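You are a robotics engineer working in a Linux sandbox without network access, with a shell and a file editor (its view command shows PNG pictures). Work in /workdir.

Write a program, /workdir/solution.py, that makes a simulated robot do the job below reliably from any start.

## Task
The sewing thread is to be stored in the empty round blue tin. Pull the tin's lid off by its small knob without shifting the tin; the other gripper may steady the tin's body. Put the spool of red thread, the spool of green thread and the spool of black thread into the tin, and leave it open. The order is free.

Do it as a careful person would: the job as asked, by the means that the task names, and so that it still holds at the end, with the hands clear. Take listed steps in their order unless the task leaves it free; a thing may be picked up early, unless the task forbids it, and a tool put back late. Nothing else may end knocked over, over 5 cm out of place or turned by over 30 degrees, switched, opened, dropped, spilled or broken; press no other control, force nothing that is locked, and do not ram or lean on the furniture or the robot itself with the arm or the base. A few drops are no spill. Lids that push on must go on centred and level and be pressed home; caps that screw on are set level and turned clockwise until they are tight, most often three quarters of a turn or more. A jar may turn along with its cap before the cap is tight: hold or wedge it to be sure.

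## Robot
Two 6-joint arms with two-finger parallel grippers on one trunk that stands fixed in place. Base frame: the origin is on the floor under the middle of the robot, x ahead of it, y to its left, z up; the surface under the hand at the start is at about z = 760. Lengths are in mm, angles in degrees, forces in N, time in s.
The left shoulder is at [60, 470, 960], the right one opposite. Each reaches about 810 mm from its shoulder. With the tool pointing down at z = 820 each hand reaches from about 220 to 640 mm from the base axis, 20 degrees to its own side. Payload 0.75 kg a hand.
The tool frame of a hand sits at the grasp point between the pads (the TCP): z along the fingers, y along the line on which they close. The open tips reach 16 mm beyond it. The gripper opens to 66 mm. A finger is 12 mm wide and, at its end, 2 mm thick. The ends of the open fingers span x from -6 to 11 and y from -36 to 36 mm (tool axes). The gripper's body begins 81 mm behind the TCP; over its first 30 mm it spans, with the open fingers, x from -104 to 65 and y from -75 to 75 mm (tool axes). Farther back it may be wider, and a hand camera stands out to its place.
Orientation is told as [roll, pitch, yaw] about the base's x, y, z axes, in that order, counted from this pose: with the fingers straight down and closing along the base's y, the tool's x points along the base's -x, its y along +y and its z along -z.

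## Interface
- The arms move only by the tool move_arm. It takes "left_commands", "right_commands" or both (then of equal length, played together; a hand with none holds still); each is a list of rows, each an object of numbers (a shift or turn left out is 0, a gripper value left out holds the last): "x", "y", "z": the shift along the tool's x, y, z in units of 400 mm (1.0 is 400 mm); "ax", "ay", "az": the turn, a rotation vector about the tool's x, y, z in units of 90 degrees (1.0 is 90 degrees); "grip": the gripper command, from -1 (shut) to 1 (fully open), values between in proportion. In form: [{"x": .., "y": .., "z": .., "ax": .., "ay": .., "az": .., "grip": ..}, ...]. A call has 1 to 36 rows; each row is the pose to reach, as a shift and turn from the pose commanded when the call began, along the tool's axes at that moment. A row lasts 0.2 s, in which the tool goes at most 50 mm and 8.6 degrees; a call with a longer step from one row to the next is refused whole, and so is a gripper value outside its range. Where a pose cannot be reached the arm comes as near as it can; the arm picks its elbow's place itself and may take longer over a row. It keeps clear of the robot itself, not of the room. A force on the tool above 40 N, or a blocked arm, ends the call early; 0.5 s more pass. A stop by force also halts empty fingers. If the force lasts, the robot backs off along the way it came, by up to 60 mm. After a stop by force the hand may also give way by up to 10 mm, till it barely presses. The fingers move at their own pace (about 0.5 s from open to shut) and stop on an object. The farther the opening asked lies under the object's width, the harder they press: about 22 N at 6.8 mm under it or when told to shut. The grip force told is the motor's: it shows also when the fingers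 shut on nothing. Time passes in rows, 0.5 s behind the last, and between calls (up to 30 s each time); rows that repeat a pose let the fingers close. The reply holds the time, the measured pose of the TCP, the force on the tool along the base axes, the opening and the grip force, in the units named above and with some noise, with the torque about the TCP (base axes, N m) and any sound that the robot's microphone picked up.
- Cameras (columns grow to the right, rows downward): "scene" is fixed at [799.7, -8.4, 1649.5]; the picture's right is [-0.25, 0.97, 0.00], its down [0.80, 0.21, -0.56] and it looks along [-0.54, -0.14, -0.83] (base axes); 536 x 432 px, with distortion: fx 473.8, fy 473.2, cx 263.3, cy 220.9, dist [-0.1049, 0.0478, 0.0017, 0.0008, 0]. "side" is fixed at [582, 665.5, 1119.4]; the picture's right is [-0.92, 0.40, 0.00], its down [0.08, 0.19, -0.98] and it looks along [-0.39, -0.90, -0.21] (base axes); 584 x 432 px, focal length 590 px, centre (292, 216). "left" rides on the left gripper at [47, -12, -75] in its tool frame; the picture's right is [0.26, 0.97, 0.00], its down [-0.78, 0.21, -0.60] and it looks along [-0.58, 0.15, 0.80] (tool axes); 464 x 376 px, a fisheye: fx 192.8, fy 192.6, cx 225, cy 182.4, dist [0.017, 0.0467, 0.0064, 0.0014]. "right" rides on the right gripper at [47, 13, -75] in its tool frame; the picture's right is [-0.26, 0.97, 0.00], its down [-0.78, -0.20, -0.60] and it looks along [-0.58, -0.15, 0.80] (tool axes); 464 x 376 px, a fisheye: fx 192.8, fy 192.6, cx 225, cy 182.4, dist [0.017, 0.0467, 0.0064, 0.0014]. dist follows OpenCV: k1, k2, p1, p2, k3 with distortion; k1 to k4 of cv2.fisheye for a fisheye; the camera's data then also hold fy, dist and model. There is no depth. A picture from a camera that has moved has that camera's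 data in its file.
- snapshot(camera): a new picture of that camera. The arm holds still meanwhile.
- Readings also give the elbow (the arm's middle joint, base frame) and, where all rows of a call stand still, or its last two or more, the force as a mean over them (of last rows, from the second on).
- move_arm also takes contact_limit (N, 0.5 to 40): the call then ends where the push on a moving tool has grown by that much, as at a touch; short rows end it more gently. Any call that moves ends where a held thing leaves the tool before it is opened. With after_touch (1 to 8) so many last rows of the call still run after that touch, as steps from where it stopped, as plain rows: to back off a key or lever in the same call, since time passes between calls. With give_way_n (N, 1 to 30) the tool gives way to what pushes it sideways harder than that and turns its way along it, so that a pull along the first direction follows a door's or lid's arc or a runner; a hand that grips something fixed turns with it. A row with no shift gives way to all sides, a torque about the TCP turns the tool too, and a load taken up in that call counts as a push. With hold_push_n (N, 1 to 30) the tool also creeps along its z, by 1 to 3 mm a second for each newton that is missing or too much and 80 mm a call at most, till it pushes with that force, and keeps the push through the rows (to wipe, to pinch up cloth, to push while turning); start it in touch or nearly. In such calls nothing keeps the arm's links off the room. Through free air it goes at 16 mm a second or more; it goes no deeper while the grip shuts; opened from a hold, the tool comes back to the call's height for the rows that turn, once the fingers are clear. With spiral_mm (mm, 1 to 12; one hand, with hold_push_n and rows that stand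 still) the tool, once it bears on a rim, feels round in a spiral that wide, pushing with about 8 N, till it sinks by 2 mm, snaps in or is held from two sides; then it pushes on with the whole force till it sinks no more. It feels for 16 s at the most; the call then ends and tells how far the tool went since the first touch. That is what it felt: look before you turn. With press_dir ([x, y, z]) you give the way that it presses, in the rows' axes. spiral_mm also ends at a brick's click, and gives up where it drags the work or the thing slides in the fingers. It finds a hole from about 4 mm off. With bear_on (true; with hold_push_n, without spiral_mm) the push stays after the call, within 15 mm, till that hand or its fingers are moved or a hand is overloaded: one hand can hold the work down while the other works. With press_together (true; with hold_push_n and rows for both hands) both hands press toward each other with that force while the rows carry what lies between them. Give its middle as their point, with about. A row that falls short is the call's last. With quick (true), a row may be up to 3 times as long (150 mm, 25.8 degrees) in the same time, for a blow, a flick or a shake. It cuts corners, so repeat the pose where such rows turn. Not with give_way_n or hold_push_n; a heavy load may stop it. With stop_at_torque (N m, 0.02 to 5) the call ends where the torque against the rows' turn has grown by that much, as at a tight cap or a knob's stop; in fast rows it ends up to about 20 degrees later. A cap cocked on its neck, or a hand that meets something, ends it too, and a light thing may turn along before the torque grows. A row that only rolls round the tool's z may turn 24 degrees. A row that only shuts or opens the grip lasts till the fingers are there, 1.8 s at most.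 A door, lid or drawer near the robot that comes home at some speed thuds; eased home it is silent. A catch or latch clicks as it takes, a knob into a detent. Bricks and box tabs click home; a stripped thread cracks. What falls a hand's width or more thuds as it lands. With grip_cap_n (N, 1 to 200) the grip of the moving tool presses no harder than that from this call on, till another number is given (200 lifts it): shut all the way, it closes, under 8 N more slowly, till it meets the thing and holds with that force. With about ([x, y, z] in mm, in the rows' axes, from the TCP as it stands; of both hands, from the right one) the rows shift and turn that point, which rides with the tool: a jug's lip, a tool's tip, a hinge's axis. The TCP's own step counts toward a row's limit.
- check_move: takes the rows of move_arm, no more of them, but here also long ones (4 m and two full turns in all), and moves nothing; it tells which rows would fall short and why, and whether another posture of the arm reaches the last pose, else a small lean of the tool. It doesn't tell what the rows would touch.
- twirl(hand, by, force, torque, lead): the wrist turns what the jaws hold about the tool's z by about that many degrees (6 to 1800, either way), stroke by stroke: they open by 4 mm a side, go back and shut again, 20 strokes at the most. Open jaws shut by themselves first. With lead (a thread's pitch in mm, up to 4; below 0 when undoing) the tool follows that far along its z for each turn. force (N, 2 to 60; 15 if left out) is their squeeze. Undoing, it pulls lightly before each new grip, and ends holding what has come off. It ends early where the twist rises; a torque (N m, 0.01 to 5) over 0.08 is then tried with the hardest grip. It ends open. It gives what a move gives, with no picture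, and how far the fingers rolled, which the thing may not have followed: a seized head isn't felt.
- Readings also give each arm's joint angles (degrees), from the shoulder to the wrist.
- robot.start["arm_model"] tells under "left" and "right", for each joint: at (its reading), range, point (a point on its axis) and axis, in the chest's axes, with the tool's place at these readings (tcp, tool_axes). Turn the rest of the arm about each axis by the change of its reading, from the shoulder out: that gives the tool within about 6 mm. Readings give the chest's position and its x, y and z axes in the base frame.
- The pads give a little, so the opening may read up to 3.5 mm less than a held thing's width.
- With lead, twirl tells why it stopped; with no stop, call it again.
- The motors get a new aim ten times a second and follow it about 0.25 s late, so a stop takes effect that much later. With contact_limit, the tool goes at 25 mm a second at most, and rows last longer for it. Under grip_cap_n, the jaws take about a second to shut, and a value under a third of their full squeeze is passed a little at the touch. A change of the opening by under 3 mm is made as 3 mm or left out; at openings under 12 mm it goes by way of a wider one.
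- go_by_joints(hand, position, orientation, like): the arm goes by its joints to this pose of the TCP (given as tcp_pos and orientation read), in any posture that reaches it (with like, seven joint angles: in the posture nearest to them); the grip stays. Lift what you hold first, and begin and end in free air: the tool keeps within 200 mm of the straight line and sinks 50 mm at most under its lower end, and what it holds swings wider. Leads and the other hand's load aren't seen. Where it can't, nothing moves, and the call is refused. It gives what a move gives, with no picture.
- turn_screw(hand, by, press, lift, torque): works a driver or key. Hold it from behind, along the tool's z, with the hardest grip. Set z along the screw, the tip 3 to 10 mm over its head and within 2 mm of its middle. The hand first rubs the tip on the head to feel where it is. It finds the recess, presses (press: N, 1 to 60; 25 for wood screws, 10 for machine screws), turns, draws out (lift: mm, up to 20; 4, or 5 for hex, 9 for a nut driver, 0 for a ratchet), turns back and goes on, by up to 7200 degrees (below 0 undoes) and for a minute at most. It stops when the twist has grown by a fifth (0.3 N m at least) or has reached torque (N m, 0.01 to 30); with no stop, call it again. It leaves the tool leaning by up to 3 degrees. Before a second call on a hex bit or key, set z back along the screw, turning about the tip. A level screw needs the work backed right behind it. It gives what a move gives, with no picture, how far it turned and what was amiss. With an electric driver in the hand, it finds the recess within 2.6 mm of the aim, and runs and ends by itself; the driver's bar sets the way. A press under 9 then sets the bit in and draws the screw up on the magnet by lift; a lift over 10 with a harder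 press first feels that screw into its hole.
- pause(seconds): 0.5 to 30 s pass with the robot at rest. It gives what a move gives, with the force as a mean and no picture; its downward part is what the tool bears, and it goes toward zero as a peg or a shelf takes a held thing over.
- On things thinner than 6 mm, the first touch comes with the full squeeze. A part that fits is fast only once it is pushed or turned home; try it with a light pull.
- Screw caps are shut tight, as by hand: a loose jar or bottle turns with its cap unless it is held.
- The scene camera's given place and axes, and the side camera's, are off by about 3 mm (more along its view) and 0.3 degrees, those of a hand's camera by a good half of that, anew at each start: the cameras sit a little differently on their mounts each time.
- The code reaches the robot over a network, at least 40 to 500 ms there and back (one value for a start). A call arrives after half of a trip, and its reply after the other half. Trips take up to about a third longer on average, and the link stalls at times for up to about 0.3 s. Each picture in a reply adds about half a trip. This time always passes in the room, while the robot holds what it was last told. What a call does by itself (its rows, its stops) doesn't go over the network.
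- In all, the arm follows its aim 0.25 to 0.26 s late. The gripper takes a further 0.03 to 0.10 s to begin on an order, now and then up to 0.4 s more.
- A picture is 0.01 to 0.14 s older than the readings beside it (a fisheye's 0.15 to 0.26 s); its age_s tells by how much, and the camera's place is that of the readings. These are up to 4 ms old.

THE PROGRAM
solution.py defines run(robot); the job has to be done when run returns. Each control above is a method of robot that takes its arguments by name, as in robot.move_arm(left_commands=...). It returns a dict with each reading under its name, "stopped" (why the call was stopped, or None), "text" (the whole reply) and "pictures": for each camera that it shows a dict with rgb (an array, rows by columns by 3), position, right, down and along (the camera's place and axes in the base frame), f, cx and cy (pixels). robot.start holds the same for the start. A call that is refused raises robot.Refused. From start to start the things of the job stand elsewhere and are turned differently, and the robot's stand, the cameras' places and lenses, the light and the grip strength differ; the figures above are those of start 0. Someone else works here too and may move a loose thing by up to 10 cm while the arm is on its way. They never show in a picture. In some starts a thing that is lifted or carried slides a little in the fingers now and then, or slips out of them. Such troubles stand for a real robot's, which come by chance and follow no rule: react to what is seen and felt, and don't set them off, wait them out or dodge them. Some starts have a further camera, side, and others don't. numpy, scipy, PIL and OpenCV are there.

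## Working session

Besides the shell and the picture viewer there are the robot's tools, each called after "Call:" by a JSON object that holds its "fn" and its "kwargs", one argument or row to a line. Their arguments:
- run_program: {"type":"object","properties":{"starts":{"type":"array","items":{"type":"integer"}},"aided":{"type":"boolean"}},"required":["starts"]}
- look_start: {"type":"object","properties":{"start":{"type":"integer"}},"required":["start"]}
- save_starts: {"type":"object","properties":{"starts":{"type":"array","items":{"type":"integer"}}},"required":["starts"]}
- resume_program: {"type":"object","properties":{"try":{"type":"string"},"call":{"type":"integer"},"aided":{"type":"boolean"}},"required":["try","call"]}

Start 0 reads:
time: 0.0
left_tcp_pos: [283.4, 63.3, 1075.0]
left_orientation: [0.7, 0.4, -0.1]
left_ft_force: [0.1, -0.5, -0.1]
left_wrist_torque: [0.0, -0.04, -0.03]
left_finger_gap: 66.0
left_finger_force: 0.1
left_joint angles: [61.2, 23.4, 0.0, 54.5, 0.0, 102.9, 61.1]
left_elbow: [144.0, 318.2, 1211.9]
right_tcp_pos: [345.1, -236.8, 1078.2]
right_orientation: [-0.3, 0.4, 0.0]
right_ft_force: [0.0, -0.2, 0.2]
right_wrist_torque: [-0.06, 0.0, 0.01]
right_finger_gap: 66.0
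right_finger_force: 0.0
right_joint angles: [39.3, 2.2, 0.0, 83.9, 0.0, 94.5, 39.2]
right_elbow: [115.1, -425.0, 1257.1]
chest position: [0.1, -0.1, 960.1]
chest axes: [[1.0, 0.0, 0.0], [0.0, 1.0, 0.0], [0.0, 0.0, 1.0]]
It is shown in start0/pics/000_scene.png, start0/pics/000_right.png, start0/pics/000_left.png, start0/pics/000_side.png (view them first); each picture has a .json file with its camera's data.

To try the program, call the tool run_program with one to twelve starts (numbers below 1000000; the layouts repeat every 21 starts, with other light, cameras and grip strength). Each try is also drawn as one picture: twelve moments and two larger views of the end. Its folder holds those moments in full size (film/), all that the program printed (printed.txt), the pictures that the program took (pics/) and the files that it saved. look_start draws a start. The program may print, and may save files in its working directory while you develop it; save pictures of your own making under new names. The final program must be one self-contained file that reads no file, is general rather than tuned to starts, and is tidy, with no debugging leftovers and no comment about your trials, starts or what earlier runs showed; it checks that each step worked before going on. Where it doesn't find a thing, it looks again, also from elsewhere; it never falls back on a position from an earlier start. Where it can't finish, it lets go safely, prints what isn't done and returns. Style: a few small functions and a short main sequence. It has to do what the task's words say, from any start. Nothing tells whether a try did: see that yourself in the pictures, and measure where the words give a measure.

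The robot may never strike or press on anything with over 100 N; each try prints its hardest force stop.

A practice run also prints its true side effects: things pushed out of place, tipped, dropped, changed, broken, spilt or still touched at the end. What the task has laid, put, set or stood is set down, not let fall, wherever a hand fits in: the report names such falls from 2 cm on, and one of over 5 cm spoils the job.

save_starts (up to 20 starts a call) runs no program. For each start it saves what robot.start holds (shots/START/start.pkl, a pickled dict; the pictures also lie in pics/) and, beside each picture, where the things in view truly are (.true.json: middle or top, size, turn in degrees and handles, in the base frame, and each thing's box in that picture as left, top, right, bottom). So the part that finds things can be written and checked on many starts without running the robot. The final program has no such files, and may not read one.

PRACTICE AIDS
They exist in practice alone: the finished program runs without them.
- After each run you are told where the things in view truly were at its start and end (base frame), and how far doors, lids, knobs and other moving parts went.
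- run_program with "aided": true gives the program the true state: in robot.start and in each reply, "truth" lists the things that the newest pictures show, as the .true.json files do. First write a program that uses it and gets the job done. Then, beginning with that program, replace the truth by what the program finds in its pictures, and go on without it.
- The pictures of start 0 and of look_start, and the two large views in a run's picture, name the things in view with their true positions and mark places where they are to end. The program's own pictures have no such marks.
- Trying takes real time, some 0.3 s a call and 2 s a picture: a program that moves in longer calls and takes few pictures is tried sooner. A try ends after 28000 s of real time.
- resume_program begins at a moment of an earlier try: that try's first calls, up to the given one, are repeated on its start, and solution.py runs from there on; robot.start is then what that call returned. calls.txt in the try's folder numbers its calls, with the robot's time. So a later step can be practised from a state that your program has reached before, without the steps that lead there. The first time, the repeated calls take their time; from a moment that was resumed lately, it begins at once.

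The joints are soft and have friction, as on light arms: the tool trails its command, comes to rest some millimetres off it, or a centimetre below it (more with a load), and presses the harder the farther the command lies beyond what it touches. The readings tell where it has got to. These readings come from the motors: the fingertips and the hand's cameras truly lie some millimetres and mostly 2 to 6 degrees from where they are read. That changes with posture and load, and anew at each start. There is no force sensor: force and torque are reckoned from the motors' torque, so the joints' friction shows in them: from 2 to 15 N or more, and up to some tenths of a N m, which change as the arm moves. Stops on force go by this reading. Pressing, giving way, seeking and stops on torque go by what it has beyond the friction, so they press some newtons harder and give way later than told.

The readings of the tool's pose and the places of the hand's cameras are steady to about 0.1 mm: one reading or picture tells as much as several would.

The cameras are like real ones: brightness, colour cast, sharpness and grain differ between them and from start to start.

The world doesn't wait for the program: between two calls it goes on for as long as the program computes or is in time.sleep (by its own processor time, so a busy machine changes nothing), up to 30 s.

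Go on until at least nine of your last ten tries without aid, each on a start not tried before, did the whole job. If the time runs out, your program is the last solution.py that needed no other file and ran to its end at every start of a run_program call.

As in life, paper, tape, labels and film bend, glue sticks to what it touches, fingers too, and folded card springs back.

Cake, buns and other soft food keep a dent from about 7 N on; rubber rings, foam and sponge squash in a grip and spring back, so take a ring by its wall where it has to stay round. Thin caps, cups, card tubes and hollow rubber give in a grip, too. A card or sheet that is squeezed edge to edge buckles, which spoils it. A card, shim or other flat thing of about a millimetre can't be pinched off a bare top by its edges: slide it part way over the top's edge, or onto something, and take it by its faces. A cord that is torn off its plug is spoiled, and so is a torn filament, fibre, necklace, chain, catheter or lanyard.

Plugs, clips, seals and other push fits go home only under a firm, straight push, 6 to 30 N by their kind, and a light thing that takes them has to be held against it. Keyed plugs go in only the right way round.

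```bash
cd /workdir; ls -laR . | head -50; cat start0/pics/*.json; nproc; free -g; python3 -c "import cv2, numpy, scipy; print(cv2.__version__, numpy.__version__, scipy.__version__)"; python3 --version
```

```text
.:
total 16
drwxr-xr-x  4 agent agent 4096 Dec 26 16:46 .
drwxr-xr-x 22 root  root  4096 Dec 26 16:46 ..
drwxr-xr-x  2 agent agent 4096 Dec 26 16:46 pics
drwxr-xr-x  3 agent agent 4096 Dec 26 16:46 start0

./pics:
total 8
drwxr-xr-x 2 agent agent 4096 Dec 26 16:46 .
drwxr-xr-x 4 agent agent 4096 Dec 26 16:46 ..

./start0:
total 12
drwxr-xr-x 3 agent agent 4096 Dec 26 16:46 .
drwxr-xr-x 4 agent agent 4096 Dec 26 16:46 ..
drwxr-xr-x 2 agent agent 4096 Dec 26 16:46 pics

./start0/pics:
total 1108
drwxr-xr-x 2 agent agent   4096 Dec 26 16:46 .
drwxr-xr-x 3 agent agent   4096 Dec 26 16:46 ..
-rw-r--r-- 1 agent agent    269 Jan  1  1970 000_left.json
-rw-r--r-- 1 agent agent 220642 Jan  1  1970 000_left.png
-rw-r--r-- 1 agent agent    272 Jan  1  1970 000_right.json
-rw-r--r-- 1 agent agent 218504 Jan  1  1970 000_right.png
-rw-r--r-- 1 agent agent    272 Jan  1  1970 000_scene.json
-rw-r--r-- 1 agent agent 298846 Jan  1  1970 000_scene.png
-rw-r--r-- 1 agent agent    194 Jan  1  1970 000_side.json
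-rw-r--r-- 1 agent agent 367886 Jan  1  1970 000_side.png
{"position": [237.0, 50.4, 1151.0], "right": [-0.2535, 0.9672, 0.0134], "down": [0.7805, 0.1963, 0.5934], "along": [0.5714, 0.1609, -0.8047], "f": 192.8, "cx": 225.0, "cy": 182.4, "fy": 192.6, "dist": [0.017, 0.0467, 0.0064, 0.0014], "model": "fisheye", "age_s": 0.212}{"position": [297.9, -224.6, 1154.0], "right": [0.2562, 0.9666, -0.0077], "down": [0.7798, -0.202, 0.5925], "along": [0.5711, -0.1578, -0.8055], "f": 192.8, "cx": 225.0, "cy": 182.4, "fy": 192.6, "dist": [0.017, 0.0467, 0.0064, 0.0014], "model": "fisheye", "age_s": 0.203}{"position": [799.7, -8.4, 1649.5], "right": [-0.2541, 0.9672, 0.0], "down": [0.8035, 0.211, -0.5567], "along": [-0.5384, -0.1414, -0.8307], "f": 473.8, "cx": 263.3, "cy": 220.9, "fy": 473.2, "dist": [-0.1049, 0.0478, 0.0017, 0.0008, 0], "model": "radial", "age_s": 0.039}{"position": [582.0, 665.5, 1119.4], "right": [-0.9172, 0.3983, 0.0], "down": [0.083, 0.1911, -0.978], "along": [-0.3896, -0.8971, -0.2084], "f": 590.3, "cx": 292.0, "cy": 216.0, "age_s": 0.045}2
               total        used        free      shared  buff/cache   available
Mem:               3           0           3           0           0           3
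Swap:              0           0           0
4.12.0 2.3.5 1.16.1
Python 3.13.15
```

View /workdir/start0/pics/000_scene.png

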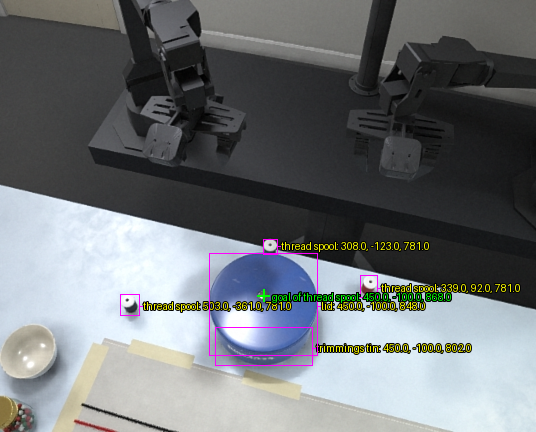

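View /workdir/start0/pics/000_right.png

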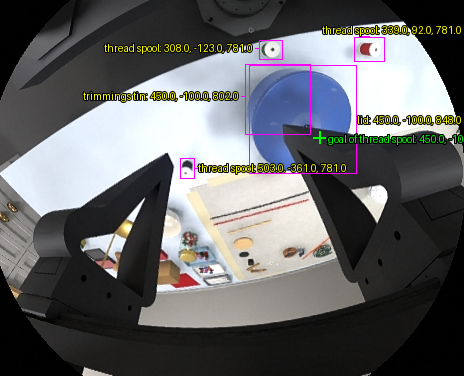

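View /workdir/start0/pics/000_left.png

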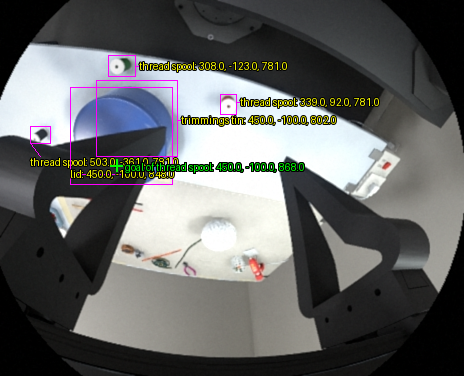

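View /workdir/start0/pics/000_side.png

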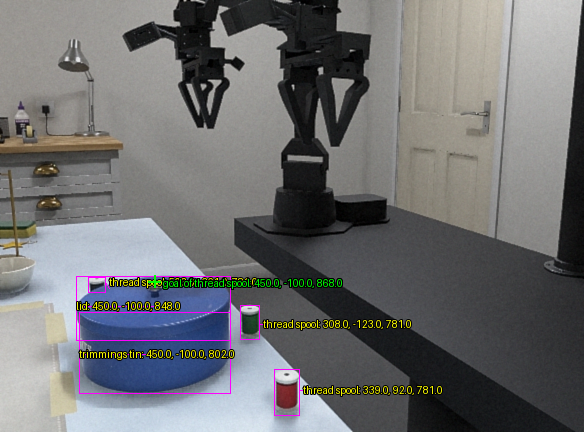

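Call:
{"fn": "save_starts", "kwargs": {
  "starts": [0,1,2,3,4,5,6,7,8,9,10,11,12,13,14,15,16,17,18,19]
}}

```text
shots/0: start.pkl, pics/000_scene.true.json, pics/000_right.true.json, pics/000_left.true.json, pics/000_side.true.json
shots/1: start.pkl, pics/000_scene.true.json, pics/000_right.true.json, pics/000_left.true.json, pics/000_side.true.json
shots/2: start.pkl, pics/000_scene.true.json, pics/000_right.true.json, pics/000_left.true.json, pics/000_side.true.json
shots/3: start.pkl, pics/000_scene.true.json, pics/000_right.true.json, pics/000_left.true.json, pics/000_side.true.json
shots/4: start.pkl, pics/000_scene.true.json, pics/000_right.true.json, pics/000_left.true.json, pics/000_side.true.json
shots/5: start.pkl, pics/000_scene.true.json, pics/000_right.true.json, pics/000_left.true.json, pics/000_side.true.json
shots/6: start.pkl, pics/000_scene.true.json, pics/000_right.true.json, pics/000_left.true.json, pics/000_side.true.json
shots/7: start.pkl, pics/000_scene.true.json, pics/000_right.true.json, pics/000_left.true.json, pics/000_side.true.json
shots/8: start.pkl, pics/000_scene.true.json, pics/000_right.true.json, pics/000_left.true.json, pics/000_side.true.json
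shots/9: start.pkl, pics/000_scene.true.json, pics/000_right.true.json, pics/000_left.true.json, pics/000_side.true.json
shots/10: start.pkl, pics/000_scene.true.json, pics/000_right.true.json, pics/000_left.true.json, pics/000_side.true.json
shots/11: start.pkl, pics/000_scene.true.json, pics/000_right.true.json, pics/000_left.true.json, pics/000_side.true.json
shots/12: start.pkl, pics/000_scene.true.json, pics/000_right.true.json, pics/000_left.true.json, pics/000_side.true.json
shots/13: start.pkl, pics/000_scene.true.json, pics/000_right.true.json, pics/000_left.true.json, pics/000_side.true.json
shots/14: start.pkl, pics/000_scene.true.json, pics/000_right.true.json, pics/000_left.true.json, pics/000_side.true.json
shots/15: start.pkl, pics/000_scene.true.json, pics/000_right.true.json, pics/000_left.true.json, pics/000_side.true.json
shots/16: start.pkl, pics/000_scene.true.json, pics/000_right.true.json, pics/000_left.true.json, pics/000_side.true.json
shots/17: start.pkl, pics/000_scene.true.json, pics/000_right.true.json, pics/000_left.true.json, pics/000_side.true.json
shots/18: start.pkl, pics/000_scene.true.json, pics/000_right.true.json, pics/000_left.true.json, pics/000_side.true.json
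shots/19: start.pkl, pics/000_scene.true.json, pics/000_right.true.json, pics/000_left.true.json, pics/000_side.true.json
```

```bash
cd /workdir; ls shots/0 shots/0/pics; cat shots/0/pics/000_scene.true.json; echo; cat shots/0/pics/000_side.true.json; echo; python3 -c "
import pickle
d=pickle.load(open('shots/0/start.pkl','rb'))
for k,v in d.items():
    if k=='pictures':
        for c,p in v.items(): print(c,{a:(b if a!='rgb' else b.shape) for a,b in p.items()})
    else: print(k,':',v)
"
```

```text
shots/0:
pics
start.pkl

shots/0/pics:
000_left.json
000_left.png
000_left.true.json
000_right.json
000_right.png
000_right.true.json
000_scene.json
000_scene.png
000_scene.true.json
000_side.json
000_side.png
000_side.true.json
{"time_s": 0.0, "things": [{"name": "trimmings tin", "centre": [450.0, -100.0, 802.0], "size": [196.0, 196.0, 85.0], "yaw": 90.0, "tilt": 0, "foot_top_z": [760.0, 845.0], "box": [215, 327, 312, 365]}, {"name": "thread spool", "centre": [339.0, 92.0, 781.0], "size": [28.0, 28.0, 43.0], "yaw": -31.0, "tilt": 0, "foot_top_z": [760.0, 803.0], "box": [360, 275, 377, 297]}, {"name": "thread spool", "centre": [308.0, -123.0, 781.0], "size": [28.0, 28.0, 43.0], "yaw": 179.0, "tilt": 0, "foot_top_z": [760.0, 803.0], "box": [263, 239, 277, 254]}, {"name": "thread spool", "centre": [503.0, -361.0, 781.0], "size": [28.0, 28.0, 43.0], "yaw": -118.0, "tilt": 0, "foot_top_z": [760.0, 803.0], "box": [120, 294, 139, 315]}, {"name": "lid", "centre": [450.0, -100.0, 848.0], "size": [202.0, 202.0, 34.0], "yaw": 90.0, "tilt": 0, "foot_top_z": [831.0, 865.0], "handles": [[450.0, -100.0, 860.0]], "box": [209, 253, 317, 355]}]}
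{"time_s": 0.0, "things": [{"name": "trimmings tin", "centre": [450.0, -100.0, 802.0], "size": [196.0, 196.0, 85.0], "yaw": 90.0, "tilt": 0, "foot_top_z": [760.0, 845.0], "box": [79, 312, 230, 393]}, {"name": "thread spool", "centre": [339.0, 92.0, 781.0], "size": [28.0, 28.0, 43.0], "yaw": -31.0, "tilt": 0, "foot_top_z": [760.0, 803.0], "box": [274, 369, 299, 415]}, {"name": "thread spool", "centre": [308.0, -123.0, 781.0], "size": [28.0, 28.0, 43.0], "yaw": 179.0, "tilt": 0, "foot_top_z": [760.0, 803.0], "box": [240, 305, 259, 339]}, {"name": "thread spool", "centre": [503.0, -361.0, 781.0], "size": [28.0, 28.0, 43.0], "yaw": -118.0, "tilt": 0, "foot_top_z": [760.0, 803.0], "box": [88, 277, 105, 292]}, {"name": "lid", "centre": [450.0, -100.0, 848.0], "size": [202.0, 202.0, 34.0], "yaw": 90.0, "tilt": 0, "foot_top_z": [831.0, 865.0], "handles": [[450.0, -100.0, 860.0]], "box": [76, 276, 230, 340]}]}
stopped : None
text : time: 0.0
left_tcp_pos: [283.4, 63.3, 1075.0]
left_orientation: [0.7, 0.4, -0.1]
left_ft_force: [0.1, -0.5, -0.1]
left_wrist_torque: [0.0, -0.04, -0.03]
left_finger_gap: 66.0
left_finger_force: 0.1
left_joint angles: [61.2, 23.4, 0.0, 54.5, 0.0, 102.9, 61.1]
left_elbow: [144.0, 318.2, 1211.9]
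right_tcp_pos: [345.1, -236.8, 1078.2]
right_orientation: [-0.3, 0.4, 0.0]
right_ft_force: [0.0, -0.2, 0.2]
right_wrist_torque: [-0.06, 0.0, 0.01]
right_finger_gap: 66.0
right_finger_force: 0.0
right_joint angles: [39.3, 2.2, 0.0, 83.9, 0.0, 94.5, 39.2]
right_elbow: [115.1, -425.0, 1257.1]
chest position: [0.1, -0.1, 960.1]
chest axes: [[1.0, 0.0, 0.0], [0.0, 1.0, 0.0], [0.0, 0.0, 1.0]]
time : 0.0
left_tcp_pos : [283.4, 63.3, 1075.0]
left_orientation : [0.7, 0.4, -0.1]
left_ft_force : [0.1, -0.5, -0.1]
left_wrist_torque : [0.0, -0.04, -0.03]
left_finger_gap : 66.0
left_finger_force : 0.1
left_joint angles : [61.2, 23.4, 0.0, 54.5, 0.0, 102.9, 61.1]
left_elbow : [144.0, 318.2, 1211.9]
right_tcp_pos : [345.1, -236.8, 1078.2]
right_orientation : [-0.3, 0.4, 0.0]
right_ft_force : [0.0, -0.2, 0.2]
right_wrist_torque : [-0.06, 0.0, 0.01]
right_finger_gap : 66.0
right_finger_force : 0.0
right_joint angles : [39.3, 2.2, 0.0, 83.9, 0.0, 94.5, 39.2]
right_elbow : [115.1, -425.0, 1257.1]
chest position : [0.1, -0.1, 960.1]
chest axes : [[1.0, 0.0, 0.0], [0.0, 1.0, 0.0], [0.0, 0.0, 1.0]]
scene {'position': array([ 799.7,   -8.4, 1649.5]), 'right': array([-0.2541,  0.9672,  0.    ]), 'down': array([ 0.8035,  0.211 , -0.5567]), 'along': array([-0.5384, -0.1414, -0.8307]), 'f': 473.8, 'cx': 263.3, 'cy': 220.9, 'fy': 473.2, 'dist': array([-0.1049,  0.0478,  0.0017,  0.0008,  0.    ]), 'model': 'radial', 'age_s': 0.039, 'rgb': (432, 536, 3)}
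right {'position': array([ 297.9, -224.6, 1154. ]), 'right': array([ 0.2562,  0.9666, -0.0077]), 'down': array([ 0.7798, -0.202 ,  0.5925]), 'along': array([ 0.5711, -0.1578, -0.8055]), 'f': 192.8, 'cx': 225.0, 'cy': 182.4, 'fy': 192.6, 'dist': array([0.017 , 0.0467, 0.0064, 0.0014]), 'model': 'fisheye', 'age_s': 0.203, 'rgb': (376, 464, 3)}
left {'position': array([ 237. ,   50.4, 1151. ]), 'right': array([-0.2535,  0.9672,  0.0134]), 'down': array([0.7805, 0.1963, 0.5934]), 'along': array([ 0.5714,  0.1609, -0.8047]), 'f': 192.8, 'cx': 225.0, 'cy': 182.4, 'fy': 192.6, 'dist': array([0.017 , 0.0467, 0.0064, 0.0014]), 'model': 'fisheye', 'age_s': 0.212, 'rgb': (376, 464, 3)}
side {'position': array([ 582. ,  665.5, 1119.4]), 'right': array([-0.9172,  0.3983,  0.    ]), 'down': array([ 0.083 ,  0.1911, -0.978 ]), 'along': array([-0.3896, -0.8971, -0.2084]), 'f': 590.3, 'cx': 292.0, 'cy': 216.0, 'age_s': 0.045, 'rgb': (432, 584, 3)}
arm_model : {'left': {'at': [61.22, 23.35, 0.0, 54.51, 0.04, 102.94, 61.09], 'range': [[-175.0, 175.0], [-104.0, 70.0], [0.0, 0.0], [2.0, 178.0], [-175.0, 175.0], [-105.0, 126.0], [-175.0, 175.0]], 'point': [[60.0, 470.0, -48.0], [60.0, 470.0, 0.0], [60.0, 470.0, 0.0], [143.6, 317.8, 251.8], [237.7, 146.5, 293.9], [284.8, 60.8, 314.9], [284.0, 62.0, 210.1]], 'axis': [[0.0, 0.0, -1.0], [0.8765, 0.4814, 0.0], [0.0, 0.0, 0.0], [0.8765, 0.4814, 0.0], [-0.4707, 0.8569, -0.2102], [0.8766, 0.4813, -0.0008], [0.0075, -0.012, 0.9999]], 'slides': [False, False, False, False, False, False, False], 'tcp': [283.4, 63.2, 115.1], 'tool_axes': [[-1.0, 0.0017, 0.0067], [0.0018, 0.9999, 0.012], [-0.0067, 0.012, -0.9999]]}, 'right': {'at': [39.31, 2.19, 0.0, 83.88, 0.01, 94.48, 39.23], 'range': [[-175.0, 175.0], [-104.0, 70.0], [0.0, 0.0], [2.0, 178.0], [-175.0,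 175.0], [-105.0, 126.0], [-175.0, 175.0]], 'point': [[60.0, -470.0, -48.1], [60.0, -470.0, 0.0], [60.0, -470.0, 0.0], [114.9, -425.0, 297.5], [269.3, -298.6, 311.2], [346.5, -235.4, 318.0], [345.7, -236.0, 213.3]], 'axis': [[0.0, 0.0, 1.0], [-0.6335, 0.7737, 0.0], [0.0, 0.0, 0.0], [-0.6335, 0.7737, 0.0], [0.7719, 0.6321, 0.0684], [-0.6335, 0.7737, 0.0001], [-0.0076, -0.0061, -1.0]], 'slides': [False, False, False, False, False, False, False], 'tcp': [345.1, -236.6, 118.3], 'tool_axes': [[-1.0, -0.0006, 0.0068], [-0.0006, 1.0, -0.0061], [-0.0068, -0.0061, -1.0]]}}
```

Call:
{"fn": "save_starts", "kwargs": {
  "starts": [20,21,22,23,24,25,26,27,28,29,30,31,32,33,34,35,36,37,38,39]
}}

```text
shots/20: start.pkl, pics/000_scene.true.json, pics/000_right.true.json, pics/000_left.true.json, pics/000_side.true.json
shots/21: start.pkl, pics/000_scene.true.json, pics/000_right.true.json, pics/000_left.true.json, pics/000_side.true.json
shots/22: start.pkl, pics/000_scene.true.json, pics/000_right.true.json, pics/000_left.true.json, pics/000_side.true.json
shots/23: start.pkl, pics/000_scene.true.json, pics/000_right.true.json, pics/000_left.true.json, pics/000_side.true.json
shots/24: start.pkl, pics/000_scene.true.json, pics/000_right.true.json, pics/000_left.true.json, pics/000_side.true.json
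shots/25: start.pkl, pics/000_scene.true.json, pics/000_right.true.json, pics/000_left.true.json, pics/000_side.true.json
shots/26: start.pkl, pics/000_scene.true.json, pics/000_right.true.json, pics/000_left.true.json, pics/000_side.true.json
shots/27: start.pkl, pics/000_scene.true.json, pics/000_right.true.json, pics/000_left.true.json, pics/000_side.true.json
shots/28: start.pkl, pics/000_scene.true.json, pics/000_right.true.json, pics/000_left.true.json, pics/000_side.true.json
shots/29: start.pkl, pics/000_scene.true.json, pics/000_right.true.json, pics/000_left.true.json, pics/000_side.true.json
shots/30: start.pkl, pics/000_scene.true.json, pics/000_right.true.json, pics/000_left.true.json, pics/000_side.true.json
shots/31: start.pkl, pics/000_scene.true.json, pics/000_right.true.json, pics/000_left.true.json, pics/000_side.true.json
shots/32: start.pkl, pics/000_scene.true.json, pics/000_right.true.json, pics/000_left.true.json, pics/000_side.true.json
shots/33: start.pkl, pics/000_scene.true.json, pics/000_right.true.json, pics/000_left.true.json, pics/000_side.true.json
shots/34: start.pkl, pics/000_scene.true.json, pics/000_right.true.json, pics/000_left.true.json, pics/000_side.true.json
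shots/35: start.pkl, pics/000_scene.true.json, pics/000_right.true.json, pics/000_left.true.json, pics/000_side.true.json
shots/36: start.pkl, pics/000_scene.true.json, pics/000_right.true.json, pics/000_left.true.json, pics/000_side.true.json
shots/37: start.pkl, pics/000_scene.true.json, pics/000_right.true.json, pics/000_left.true.json, pics/000_side.true.json
shots/38: start.pkl, pics/000_scene.true.json, pics/000_right.true.json, pics/000_left.true.json, pics/000_side.true.json
shots/39: start.pkl, pics/000_scene.true.json, pics/000_right.true.json, pics/000_left.true.json, pics/000_side.true.json
```

```bash
cd /workdir; mkdir -p dev; cat > dev/summ.py <<'E'
import pickle, json, glob, numpy as np
from PIL import Image, ImageDraw
for s in range(40):
    d=pickle.load(open(f'shots/{s}/start.pkl','rb'))
    th={}
    for f in glob.glob(f'shots/{s}/pics/*.true.json'):
        for t in json.load(open(f))['things']:
            th[(t['name'],tuple(t['centre']))]=t
    print(s,list(d['pictures']),'L',d['left_tcp_pos'],'R',d['right_tcp_pos'], 'cam',d['pictures']['scene']['position'], d['pictures']['scene']['rgb'].shape,round(d['pictures']['scene']['f']))
    print('    ',' | '.join(f"{k[0][:6]} {[int(x) for x in k[1]]} {[int(x) for x in t['size']]} t{t['tilt']}" for k,t in sorted(th.items())))
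for name,rng in (('a',range(0,12)),('b',range(12,24))):
    W=Image.new('RGB',(536*4,432*3))
    for i,s in enumerate(rng):
        d=pickle.load(open(f'shots/{s}/start.pkl','rb'))
        im=Image.fromarray(d['pictures']['scene']['rgb']); ImageDraw.Draw(im).text((5,5),str(s),fill=(255,255,0))
        W.paste(im,(536*(i%4),432*(i//4)))
    W.save(f'dev/scene_{name}.png')
E
python3 dev/summ.py
```

```text
0 ['scene', 'right', 'left', 'side'] L [283.4, 63.3, 1075.0] R [345.1, -236.8, 1078.2] cam [ 799.7   -8.4 1649.5] (432, 536, 3) 474
     lid [450, -100, 848] [202, 202, 34] t0 | thread [308, -123, 781] [28, 28, 43] t0 | thread [339, 92, 781] [28, 28, 43] t0 | thread [503, -361, 781] [28, 28, 43] t0 | trimmi [450, -100, 802] [196, 196, 85] t0
1 ['scene', 'right', 'left', 'side'] L [262.4, 125.1, 1093.5] R [308.6, -172.9, 1079.2] cam [ 823.7 -363.6 1457. ] (432, 536, 3) 478
     lid [500, 50, 848] [202, 202, 34] t0 | thread [361, -177, 781] [28, 28, 43] t0 | thread [370, 168, 781] [28, 28, 43] t0 | thread [478, -167, 781] [28, 28, 43] t0 | trimmi [500, 50, 802] [196, 196, 85] t0
2 ['scene', 'right', 'left', 'side'] L [323.3, 143.3, 1032.2] R [370.8, -193.5, 1031.4] cam [ 683.1 -471.8 1476.3] (432, 536, 3) 463
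     bead b [700, -350, 783] [104, 101, 47] t0 | lid [500, 50, 848] [202, 202, 34] t0 | thread [364, -143, 781] [28, 28, 43] t0 | thread [432, 191, 781] [28, 28, 43] t0 | thread [459, -193, 781] [28, 28, 43] t0 | trimmi [500, 50, 802] [196, 196, 85] t0
3 ['scene', 'right', 'left', 'side'] L [290.2, 13.2, 1057.3] R [283.8, -211.5, 1145.1] cam [ 799.   321.  1473.6] (432, 536, 3) 529
     lid [450, -100, 848] [202, 202, 34] t0 | thread [383, 97, 781] [28, 28, 43] t0 | thread [394, -312, 781] [28, 28, 43] t0 | thread [410, -257, 781] [28, 28, 43] t0 | trimmi [450, -100, 802] [196, 196, 85] t0
4 ['scene', 'right', 'left', 'side'] L [290.0, -3.6, 1028.8] R [341.3, -353.6, 1114.6] cam [ 866.9  250.9 1466.6] (432, 536, 3) 480
     lid [450, -100, 848] [202, 202, 34] t0 | thread [407, 31, 781] [28, 28, 43] t0 | thread [448, -316, 781] [28, 28, 43] t0 | thread [520, -359, 781] [28, 28, 43] t0 | trimmi [450, -100, 802] [196, 196, 85] t0
5 ['scene', 'right', 'left', 'side'] L [290.1, -6.5, 1028.9] R [441.2, -354.0, 1062.5] cam [ 863.3  198.7 1510.8] (432, 536, 3) 484Traceback (most recent call last):
  File "/workdir/dev/summ.py", line 10, in <module>
    print('    ',' | '.join(f"{k[0][:6]} {[int(x) for x in k[1]]} {[int(x) for x in t['size']]} t{t['tilt']}" for k,t in sorted(th.items())))
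                 ~~~~~~~~~~^^^^^^^^^^^^^^^^^^^^^^^^^^^^^^^^^^^^^^^^^^^^^^^^^^^^^^^^^^^^^^^^^^^^^^^^^^^^^^^^^^^^^^^^^^^^^^^^^^^^^^^^^^^^^^^^^
  File "/workdir/dev/summ.py", line 10, in <genexpr>
    print('    ',' | '.join(f"{k[0][:6]} {[int(x) for x in k[1]]} {[int(x) for x in t['size']]} t{t['tilt']}" for k,t in sorted(th.items())))
                                                                                    ~^^^^^^^^
KeyError: 'size'
```

View /workdir/dev/scene_a.png

```text
The path /workdir/dev/scene_a.png does not exist. Please provide a valid path.
```

View /workdir/dev/scene_b.png

```text
The path /workdir/dev/scene_b.png does not exist. Please provide a valid path.
```

```bash
cd /workdir; sed -i "s/t\['size'\]/t.get('size',[])/; s/t\['tilt'\]/t.get('tilt')/; s/k\[0\]\[:6\]/k[0][:12]/" dev/summ.py; python3 dev/summ.py | sed 's/\[28, 28, 43\] t0//g; s/\[202, 202, 34\] t0//; s/\[196, 196, 85\] t0//; s/thread spool/sp/g; s/trimmings ti/tin/'
```

```text
0 ['scene', 'right', 'left', 'side'] L [283.4, 63.3, 1075.0] R [345.1, -236.8, 1078.2] cam [ 799.7   -8.4 1649.5] (432, 536, 3) 474
     lid [450, -100, 848]  | sp [308, -123, 781]  | sp [339, 92, 781]  | sp [503, -361, 781]  | tin [450, -100, 802] 
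1 ['scene', 'right', 'left', 'side'] L [262.4, 125.1, 1093.5] R [308.6, -172.9, 1079.2] cam [ 823.7 -363.6 1457. ] (432, 536, 3) 478
     lid [500, 50, 848]  | sp [361, -177, 781]  | sp [370, 168, 781]  | sp [478, -167, 781]  | tin [500, 50, 802] 
2 ['scene', 'right', 'left', 'side'] L [323.3, 143.3, 1032.2] R [370.8, -193.5, 1031.4] cam [ 683.1 -471.8 1476.3] (432, 536, 3) 463
     bead bowl [700, -350, 783] [104, 101, 47] t0 | lid [500, 50, 848]  | sp [364, -143, 781]  | sp [432, 191, 781]  | sp [459, -193, 781]  | tin [500, 50, 802] 
3 ['scene', 'right', 'left', 'side'] L [290.2, 13.2, 1057.3] R [283.8, -211.5, 1145.1] cam [ 799.   321.  1473.6] (432, 536, 3) 529
     lid [450, -100, 848]  | sp [383, 97, 781]  | sp [394, -312, 781]  | sp [410, -257, 781]  | tin [450, -100, 802] 
4 ['scene', 'right', 'left', 'side'] L [290.0, -3.6, 1028.8] R [341.3, -353.6, 1114.6] cam [ 866.9  250.9 1466.6] (432, 536, 3) 480
     lid [450, -100, 848]  | sp [407, 31, 781]  | sp [448, -316, 781]  | sp [520, -359, 781]  | tin [450, -100, 802] 
5 ['scene', 'right', 'left', 'side'] L [290.1, -6.5, 1028.9] R [441.2, -354.0, 1062.5] cam [ 863.3  198.7 1510.8] (432, 536, 3) 484
     bead bowl [650, -500, 783] [104, 101, 47] t0 | bead jar [765, -470, 804] [60, 60, 88] t0 | lid [450, -100, 848]  | lid [765, -470, 844] [51, 51, 15] t0 | pipe cleaner [703, -222, 763] [] tNone | pipe cleaner [732, -223, 763] [] tNone | sp [304, 66, 781]  | sp [374, -395, 781]  | sp [544, -257, 781]  | tin [450, -100, 802] 
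6 ['scene', 'right', 'left', 'side'] L [290.2, 4.6, 1029.4] R [330.6, -255.5, 1094.7] cam [ 766.2  472.2 1375.6] (432, 536, 3) 521
     lid [450, -100, 848]  | sp [309, -191, 781]  | sp [459, 93, 781]  | sp [490, -378, 781]  | tin [450, -100, 802] 
7 ['scene', 'right', 'left', 'side'] L [351.7, 46.1, 1029.6] R [278.2, -219.2, 1129.7] cam [ 796.1  367.4 1453.1] (432, 536, 3) 471
     lid [450, -100, 848]  | sp [369, -295, 781]  | sp [388, 81, 781]  | sp [441, -419, 781]  | tin [450, -100, 802] 
8 ['scene', 'right', 'left', 'side'] L [337.0, 109.0, 1029.9] R [267.8, -111.7, 1082.5] cam [1004.7  212.7 1436.1] (432, 536, 3) 529
     lid [550, 0, 848]  | sp [470, -192, 781]  | sp [516, -138, 781]  | sp [519, 210, 781]  | tin [550, 0, 802] 
9 ['scene', 'right', 'left', 'side'] L [290.4, 5.1, 1029.1] R [321.0, -268.5, 1128.6] cam [ 897.8  618.9 1704.5] (432, 536, 3) 529
     lid [450, -100, 848]  | sp [345, -382, 781]  | sp [439, 82, 781]  | sp [534, -351, 781]  | tin [450, -100, 802] 
10 ['scene', 'right', 'left', 'side'] L [278.5, 82.2, 1097.8] R [262.1, -123.8, 1073.1] cam [ 969.4  359.5 1348.3] (432, 536, 3) 529
     lid [500, 50, 848]  | sp [455, -155, 781]  | sp [482, 201, 781]  | sp [509, -241, 781]  | tin [500, 50, 802] 
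11 ['scene', 'right', 'left', 'side'] L [336.6, 110.6, 1030.4] R [317.4, -156.5, 1030.7] cam [ 602.1  574.8 1422.5] (432, 536, 3) 505
     lid [450, 0, 848]  | sp [323, -164, 781]  | sp [349, 179, 781]  | sp [521, -134, 781]  | tin [450, 0, 802] 
12 ['scene', 'right', 'left', 'side'] L [282.4, 67.0, 1056.3] R [385.4, -292.5, 1031.5] cam [ 900.4 -328.7 1459.4] (432, 536, 3) 483
     bead bowl [650, -500, 783] [104, 101, 47] t0 | lid [450, -100, 848]  | pipe cleaner [703, -222, 763] [] tNone | pipe cleaner [732, -223, 763] [] tNone | sp [304, 151, 781]  | sp [428, -231, 781]  | sp [463, -291, 781]  | tin [450, -100, 802] 
13 ['scene', 'right', 'left', 'side'] L [350.8, 51.6, 1028.8] R [345.2, -236.5, 1090.6] cam [ 958.1  -89.6 1511.4] (432, 536, 3) 529
     lid [450, -100, 848]  | sp [325, 146, 781]  | sp [509, -241, 781]  | sp [514, -301, 781]  | tin [450, -100, 802] 
14 ['scene', 'right', 'left', 'side'] L [353.4, 25.2, 1029.0] R [398.4, -311.0, 1031.4] cam [ 698.3 -857.3 1720.4] (432, 536, 3) 529
     bead bowl [650, -500, 783] [104, 101, 47] t0 | lid [450, -100, 848]  | lid [765, -470, 844] [51, 51, 15] t0 | pipe cleaner [703, -222, 763] [] tNone | pipe cleaner [732, -223, 763] [] tNone | sp [372, -312, 781]  | sp [476, 57, 781]  | sp [515, -288, 781]  | tin [450, -100, 802] 
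15 ['scene', 'right', 'left', 'side'] L [289.4, 13.7, 1056.4] R [348.4, -323.5, 1081.9] cam [ 835.2  226.6 1535.5] (432, 536, 3) 491
     lid [450, -100, 848]  | sp [402, -324, 781]  | sp [464, -376, 781]  | sp [488, 78, 781]  | tin [450, -100, 802] 
16 ['scene', 'right', 'left', 'side'] L [330.9, 127.5, 1030.7] R [365.7, -203.5, 1031.8] cam [ 840.1  227.7 1539.9] (432, 536, 3) 529
     bead bowl [650, -400, 783] [104, 101, 47] t0 | lid [450, 0, 848]  | pipe cleaner [703, -122, 763] [] tNone | sp [389, -151, 781]  | sp [432, 155, 781]  | sp [542, -187, 781]  | tin [450, 0, 802] 
17 ['scene', 'right', 'left', 'side'] L [290.1, -2.2, 1028.6] R [391.9, -296.7, 1092.2] cam [ 791.4  290.6 1463. ] (432, 536, 3) 523
     lid [450, -100, 848]  | sp [325, 45, 781]  | sp [357, -314, 781]  | sp [468, -249, 781]  | tin [450, -100, 802] 
18 ['scene', 'right', 'left', 'side'] L [352.6, 35.9, 1029.3] R [445.0, -399.5, 1061.9] cam [-328.2 -429.6 1916.6] (432, 536, 3) 529
     bead bowl [650, -500, 783] [104, 101, 47] t0 | bead jar [765, -470, 804] [60, 60, 88] t0 | lid [450, -100, 848]  | lid [765, -470, 844] [51, 51, 15] t0 | pipe cleaner [703, -222, 763] [] tNone | pipe cleaner [732, -223, 763] [] tNone | sp [354, 195, 781]  | sp [397, -277, 781]  | sp [456, -264, 781]  | tin [450, -100, 802] 
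19 ['scene', 'right', 'left', 'side'] L [273.0, 99.0, 1071.0] R [326.5, -136.5, 1031.2] cam [ 797.8 -570.6 1843.3] (432, 536, 3) 529
     lid [450, 0, 848]  | sp [335, -142, 781]  | sp [467, 179, 781]  | sp [506, -206, 781]  | tin [450, 0, 802] 
20 ['scene', 'right', 'left', 'side'] L [290.2, -5.5, 1050.7] R [346.0, -347.8, 1098.5] cam [ 599.5  247.5 1608.3] (432, 536, 3) 529
     lid [450, -100, 848]  | sp [423, -266, 781]  | sp [424, -369, 781]  | sp [440, 40, 781]  | tin [450, -100, 802] 
21 ['scene', 'right', 'left', 'side'] L [289.9, 14.0, 1055.0] R [412.0, -372.8, 1085.0] cam [ 655.  -487.6 1637.4] (432, 536, 3) 389
     bead bowl [650, -500, 783] [104, 101, 47] t0 | lid [450, -100, 848]  | lid [765, -470, 844] [51, 51, 15] t0 | sp [308, -123, 781]  | sp [339, 92, 781]  | sp [503, -361, 781]  | tin [450, -100, 802] 
22 ['scene', 'right', 'left', 'side'] L [320.1, 152.8, 1061.3] R [271.3, -102.2, 1081.4] cam [ 908.1 -467.7 1821.5] (432, 536, 3) 529
     lid [500, 50, 848]  | sp [361, -177, 781]  | sp [370, 168, 781]  | sp [478, -167, 781]  | tin [500, 50, 802] 
23 ['scene', 'right', 'left', 'side'] L [328.4, 131.6, 1031.6] R [332.3, -122.4, 1031.1] cam [ 482.6  623.4 1374.3] (432, 536, 3) 491
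     lid [500, 50, 848]  | sp [364, -143, 781]  | sp [432, 191, 781]  | sp [459, -193, 781]  | tin [500, 50, 802] 
24 ['scene', 'right', 'left', 'side'] L [350.1, 54.7, 1029.7] R [412.6, -415.2, 1095.1] cam [ 879.3  121.8 1544.3] (432, 536, 3) 463
     bead bowl [650, -500, 783] [104, 101, 47] t0 | lid [450, -100, 848]  | lid [765, -470, 844] [51, 51, 15] t0 | sp [383, 97, 781]  | sp [394, -312, 781]  | sp [410, -257, 781]  | tin [450, -100, 802] 
25 ['scene', 'right', 'left', 'side'] L [289.8, -6.5, 1029.0] R [301.8, -289.8, 1146.6] cam [ 816.8  601.  1740.4] (432, 536, 3) 529
     lid [450, -100, 848]  | sp [407, 31, 781]  | sp [448, -316, 781]  | sp [520, -359, 781]  | tin [450, -100, 802] 
26 ['scene', 'right', 'left', 'side'] L [290.3, 1.5, 1029.2] R [371.9, -332.2, 1104.8] cam [1011.8   80.5 1381.3] (432, 536, 3) 529
     lid [450, -100, 848]  | sp [304, 66, 781]  | sp [374, -395, 781]  | sp [544, -257, 781]  | tin [450, -100, 802] 
27 ['scene', 'right', 'left', 'side'] L [290.1, 5.7, 1029.6] R [353.8, -273.0, 1105.1] cam [ 965.8 -186.6 1529. ] (432, 536, 3) 529
     lid [450, -100, 848]  | sp [309, -191, 781]  | sp [459, 93, 781]  | sp [490, -378, 781]  | tin [450, -100, 802] 
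28 ['scene', 'right', 'left', 'side'] L [353.1, 32.0, 1029.4] R [270.8, -228.5, 1143.4] cam [ 724.6 -723.  1405.6] (432, 536, 3) 433
     lid [450, -100, 848]  | sp [369, -295, 781]  | sp [388, 81, 781]  | sp [441, -419, 781]  | tin [450, -100, 802] 
29 ['scene', 'right', 'left', 'side'] L [279.3, 79.7, 1050.5] R [321.3, -148.6, 1053.5] cam [ 509.5 -432.7 1572.3] (432, 536, 3) 462
     lid [550, 0, 848]  | sp [470, -192, 781]  | sp [516, -138, 781]  | sp [519, 210, 781]  | tin [550, 0, 802] 
30 ['scene', 'right', 'left', 'side'] L [290.2, 9.2, 1029.5] R [359.1, -365.2, 1105.0] cam [ 920.5  456.2 1824.4] (432, 536, 3) 529
     lid [450, -100, 848]  | sp [345, -382, 781]  | sp [439, 82, 781]  | sp [534, -351, 781]  | tin [450, -100, 802] 
31 ['scene', 'right', 'left', 'side'] L [273.6, 97.6, 1059.7] R [335.0, -113.0, 1030.2] cam [1110.  -339.7 1789.6] (432, 536, 3) 529
     lid [500, 50, 848]  | sp [455, -155, 781]  | sp [482, 201, 781]  | sp [509, -241, 781]  | tin [500, 50, 802] 
32 ['scene', 'right', 'left', 'side'] L [272.7, 100.4, 1085.9] R [322.1, -146.5, 1030.9] cam [ 870.  -283.9 1438.9] (432, 536, 3) 454
     lid [450, 0, 848]  | sp [323, -164, 781]  | sp [349, 179, 781]  | sp [521, -134, 781]  | tin [450, 0, 802] 
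33 ['scene', 'right', 'left', 'side'] L [354.0, 21.1, 1028.9] R [317.6, -272.9, 1154.6] cam [ 776.4 -103.4 1641.6] (432, 536, 3) 480
     lid [450, -100, 848]  | sp [304, 151, 781]  | sp [428, -231, 781]  | sp [463, -291, 781]  | tin [450, -100, 802] 
34 ['scene', 'right', 'left', 'side'] L [353.0, 32.0, 1028.5] R [348.7, -272.7, 1033.0] cam [ 827.5  326.1 1517.7] (432, 536, 3) 529
     lid [450, -100, 848]  | pipe cleaner [703, -222, 763] [] tNone | sp [325, 146, 781]  | sp [509, -241, 781]  | sp [514, -301, 781]  | tin [450, -100, 802] 
35 ['scene', 'right', 'left', 'side'] L [285.9, 49.5, 1061.9] R [355.7, -369.0, 1052.6] cam [-322.7 -478.5 1738.9] (432, 536, 3) 529
     bead bowl [650, -500, 783] [104, 101, 47] t0 | lid [450, -100, 848]  | sp [372, -312, 781]  | sp [476, 57, 781]  | sp [515, -288, 781]  | tin [450, -100, 802] 
36 ['scene', 'right', 'left', 'side'] L [286.2, 47.1, 1090.2] R [318.8, -271.6, 1109.1] cam [ 727.9 -489.9 1589.7] (432, 536, 3) 431
     lid [450, -100, 848]  | sp [402, -324, 781]  | sp [464, -376, 781]  | sp [488, 78, 781]  | tin [450, -100, 802] 
37 ['scene', 'right', 'left', 'side'] L [276.4, 90.3, 1091.7] R [324.7, -140.6, 1031.7] cam [ 919.4 -181.2 1495. ] (432, 536, 3) 452
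     lid [450, 0, 848]  | sp [389, -151, 781]  | sp [432, 155, 781]  | sp [542, -187, 781]  | tin [450, 0, 802] 
38 ['scene', 'right', 'left', 'side'] L [289.9, 9.8, 1028.8] R [401.6, -376.8, 1058.3] cam [ -66.6 -431.5 1607.7] (432, 536, 3) 459
     bead bowl [650, -500, 783] [104, 101, 47] t0 | lid [450, -100, 848]  | lid [765, -470, 844] [51, 51, 15] t0 | pipe cleaner [703, -222, 763] [] tNone | sp [325, 45, 781]  | sp [357, -314, 781]  | sp [468, -249, 781]  | tin [450, -100, 802] 
39 ['scene', 'right', 'left', 'side'] L [345.5, 78.6, 1030.3] R [425.2, -319.5, 1066.4] cam [ 833.6   49.2 1619. ] (432, 536, 3) 480
     bead bowl [650, -500, 783] [104, 101, 47] t0 | lid [450, -100, 848]  | lid [765, -470, 844] [51, 51, 15] t0 | pipe cleaner [703, -222, 763] [] tNone | pipe cleaner [732, -223, 763] [] tNone | sp [354, 195, 781]  | sp [397, -277, 781]  | sp [456, -264, 781]  | tin [450, -100, 802] 
```

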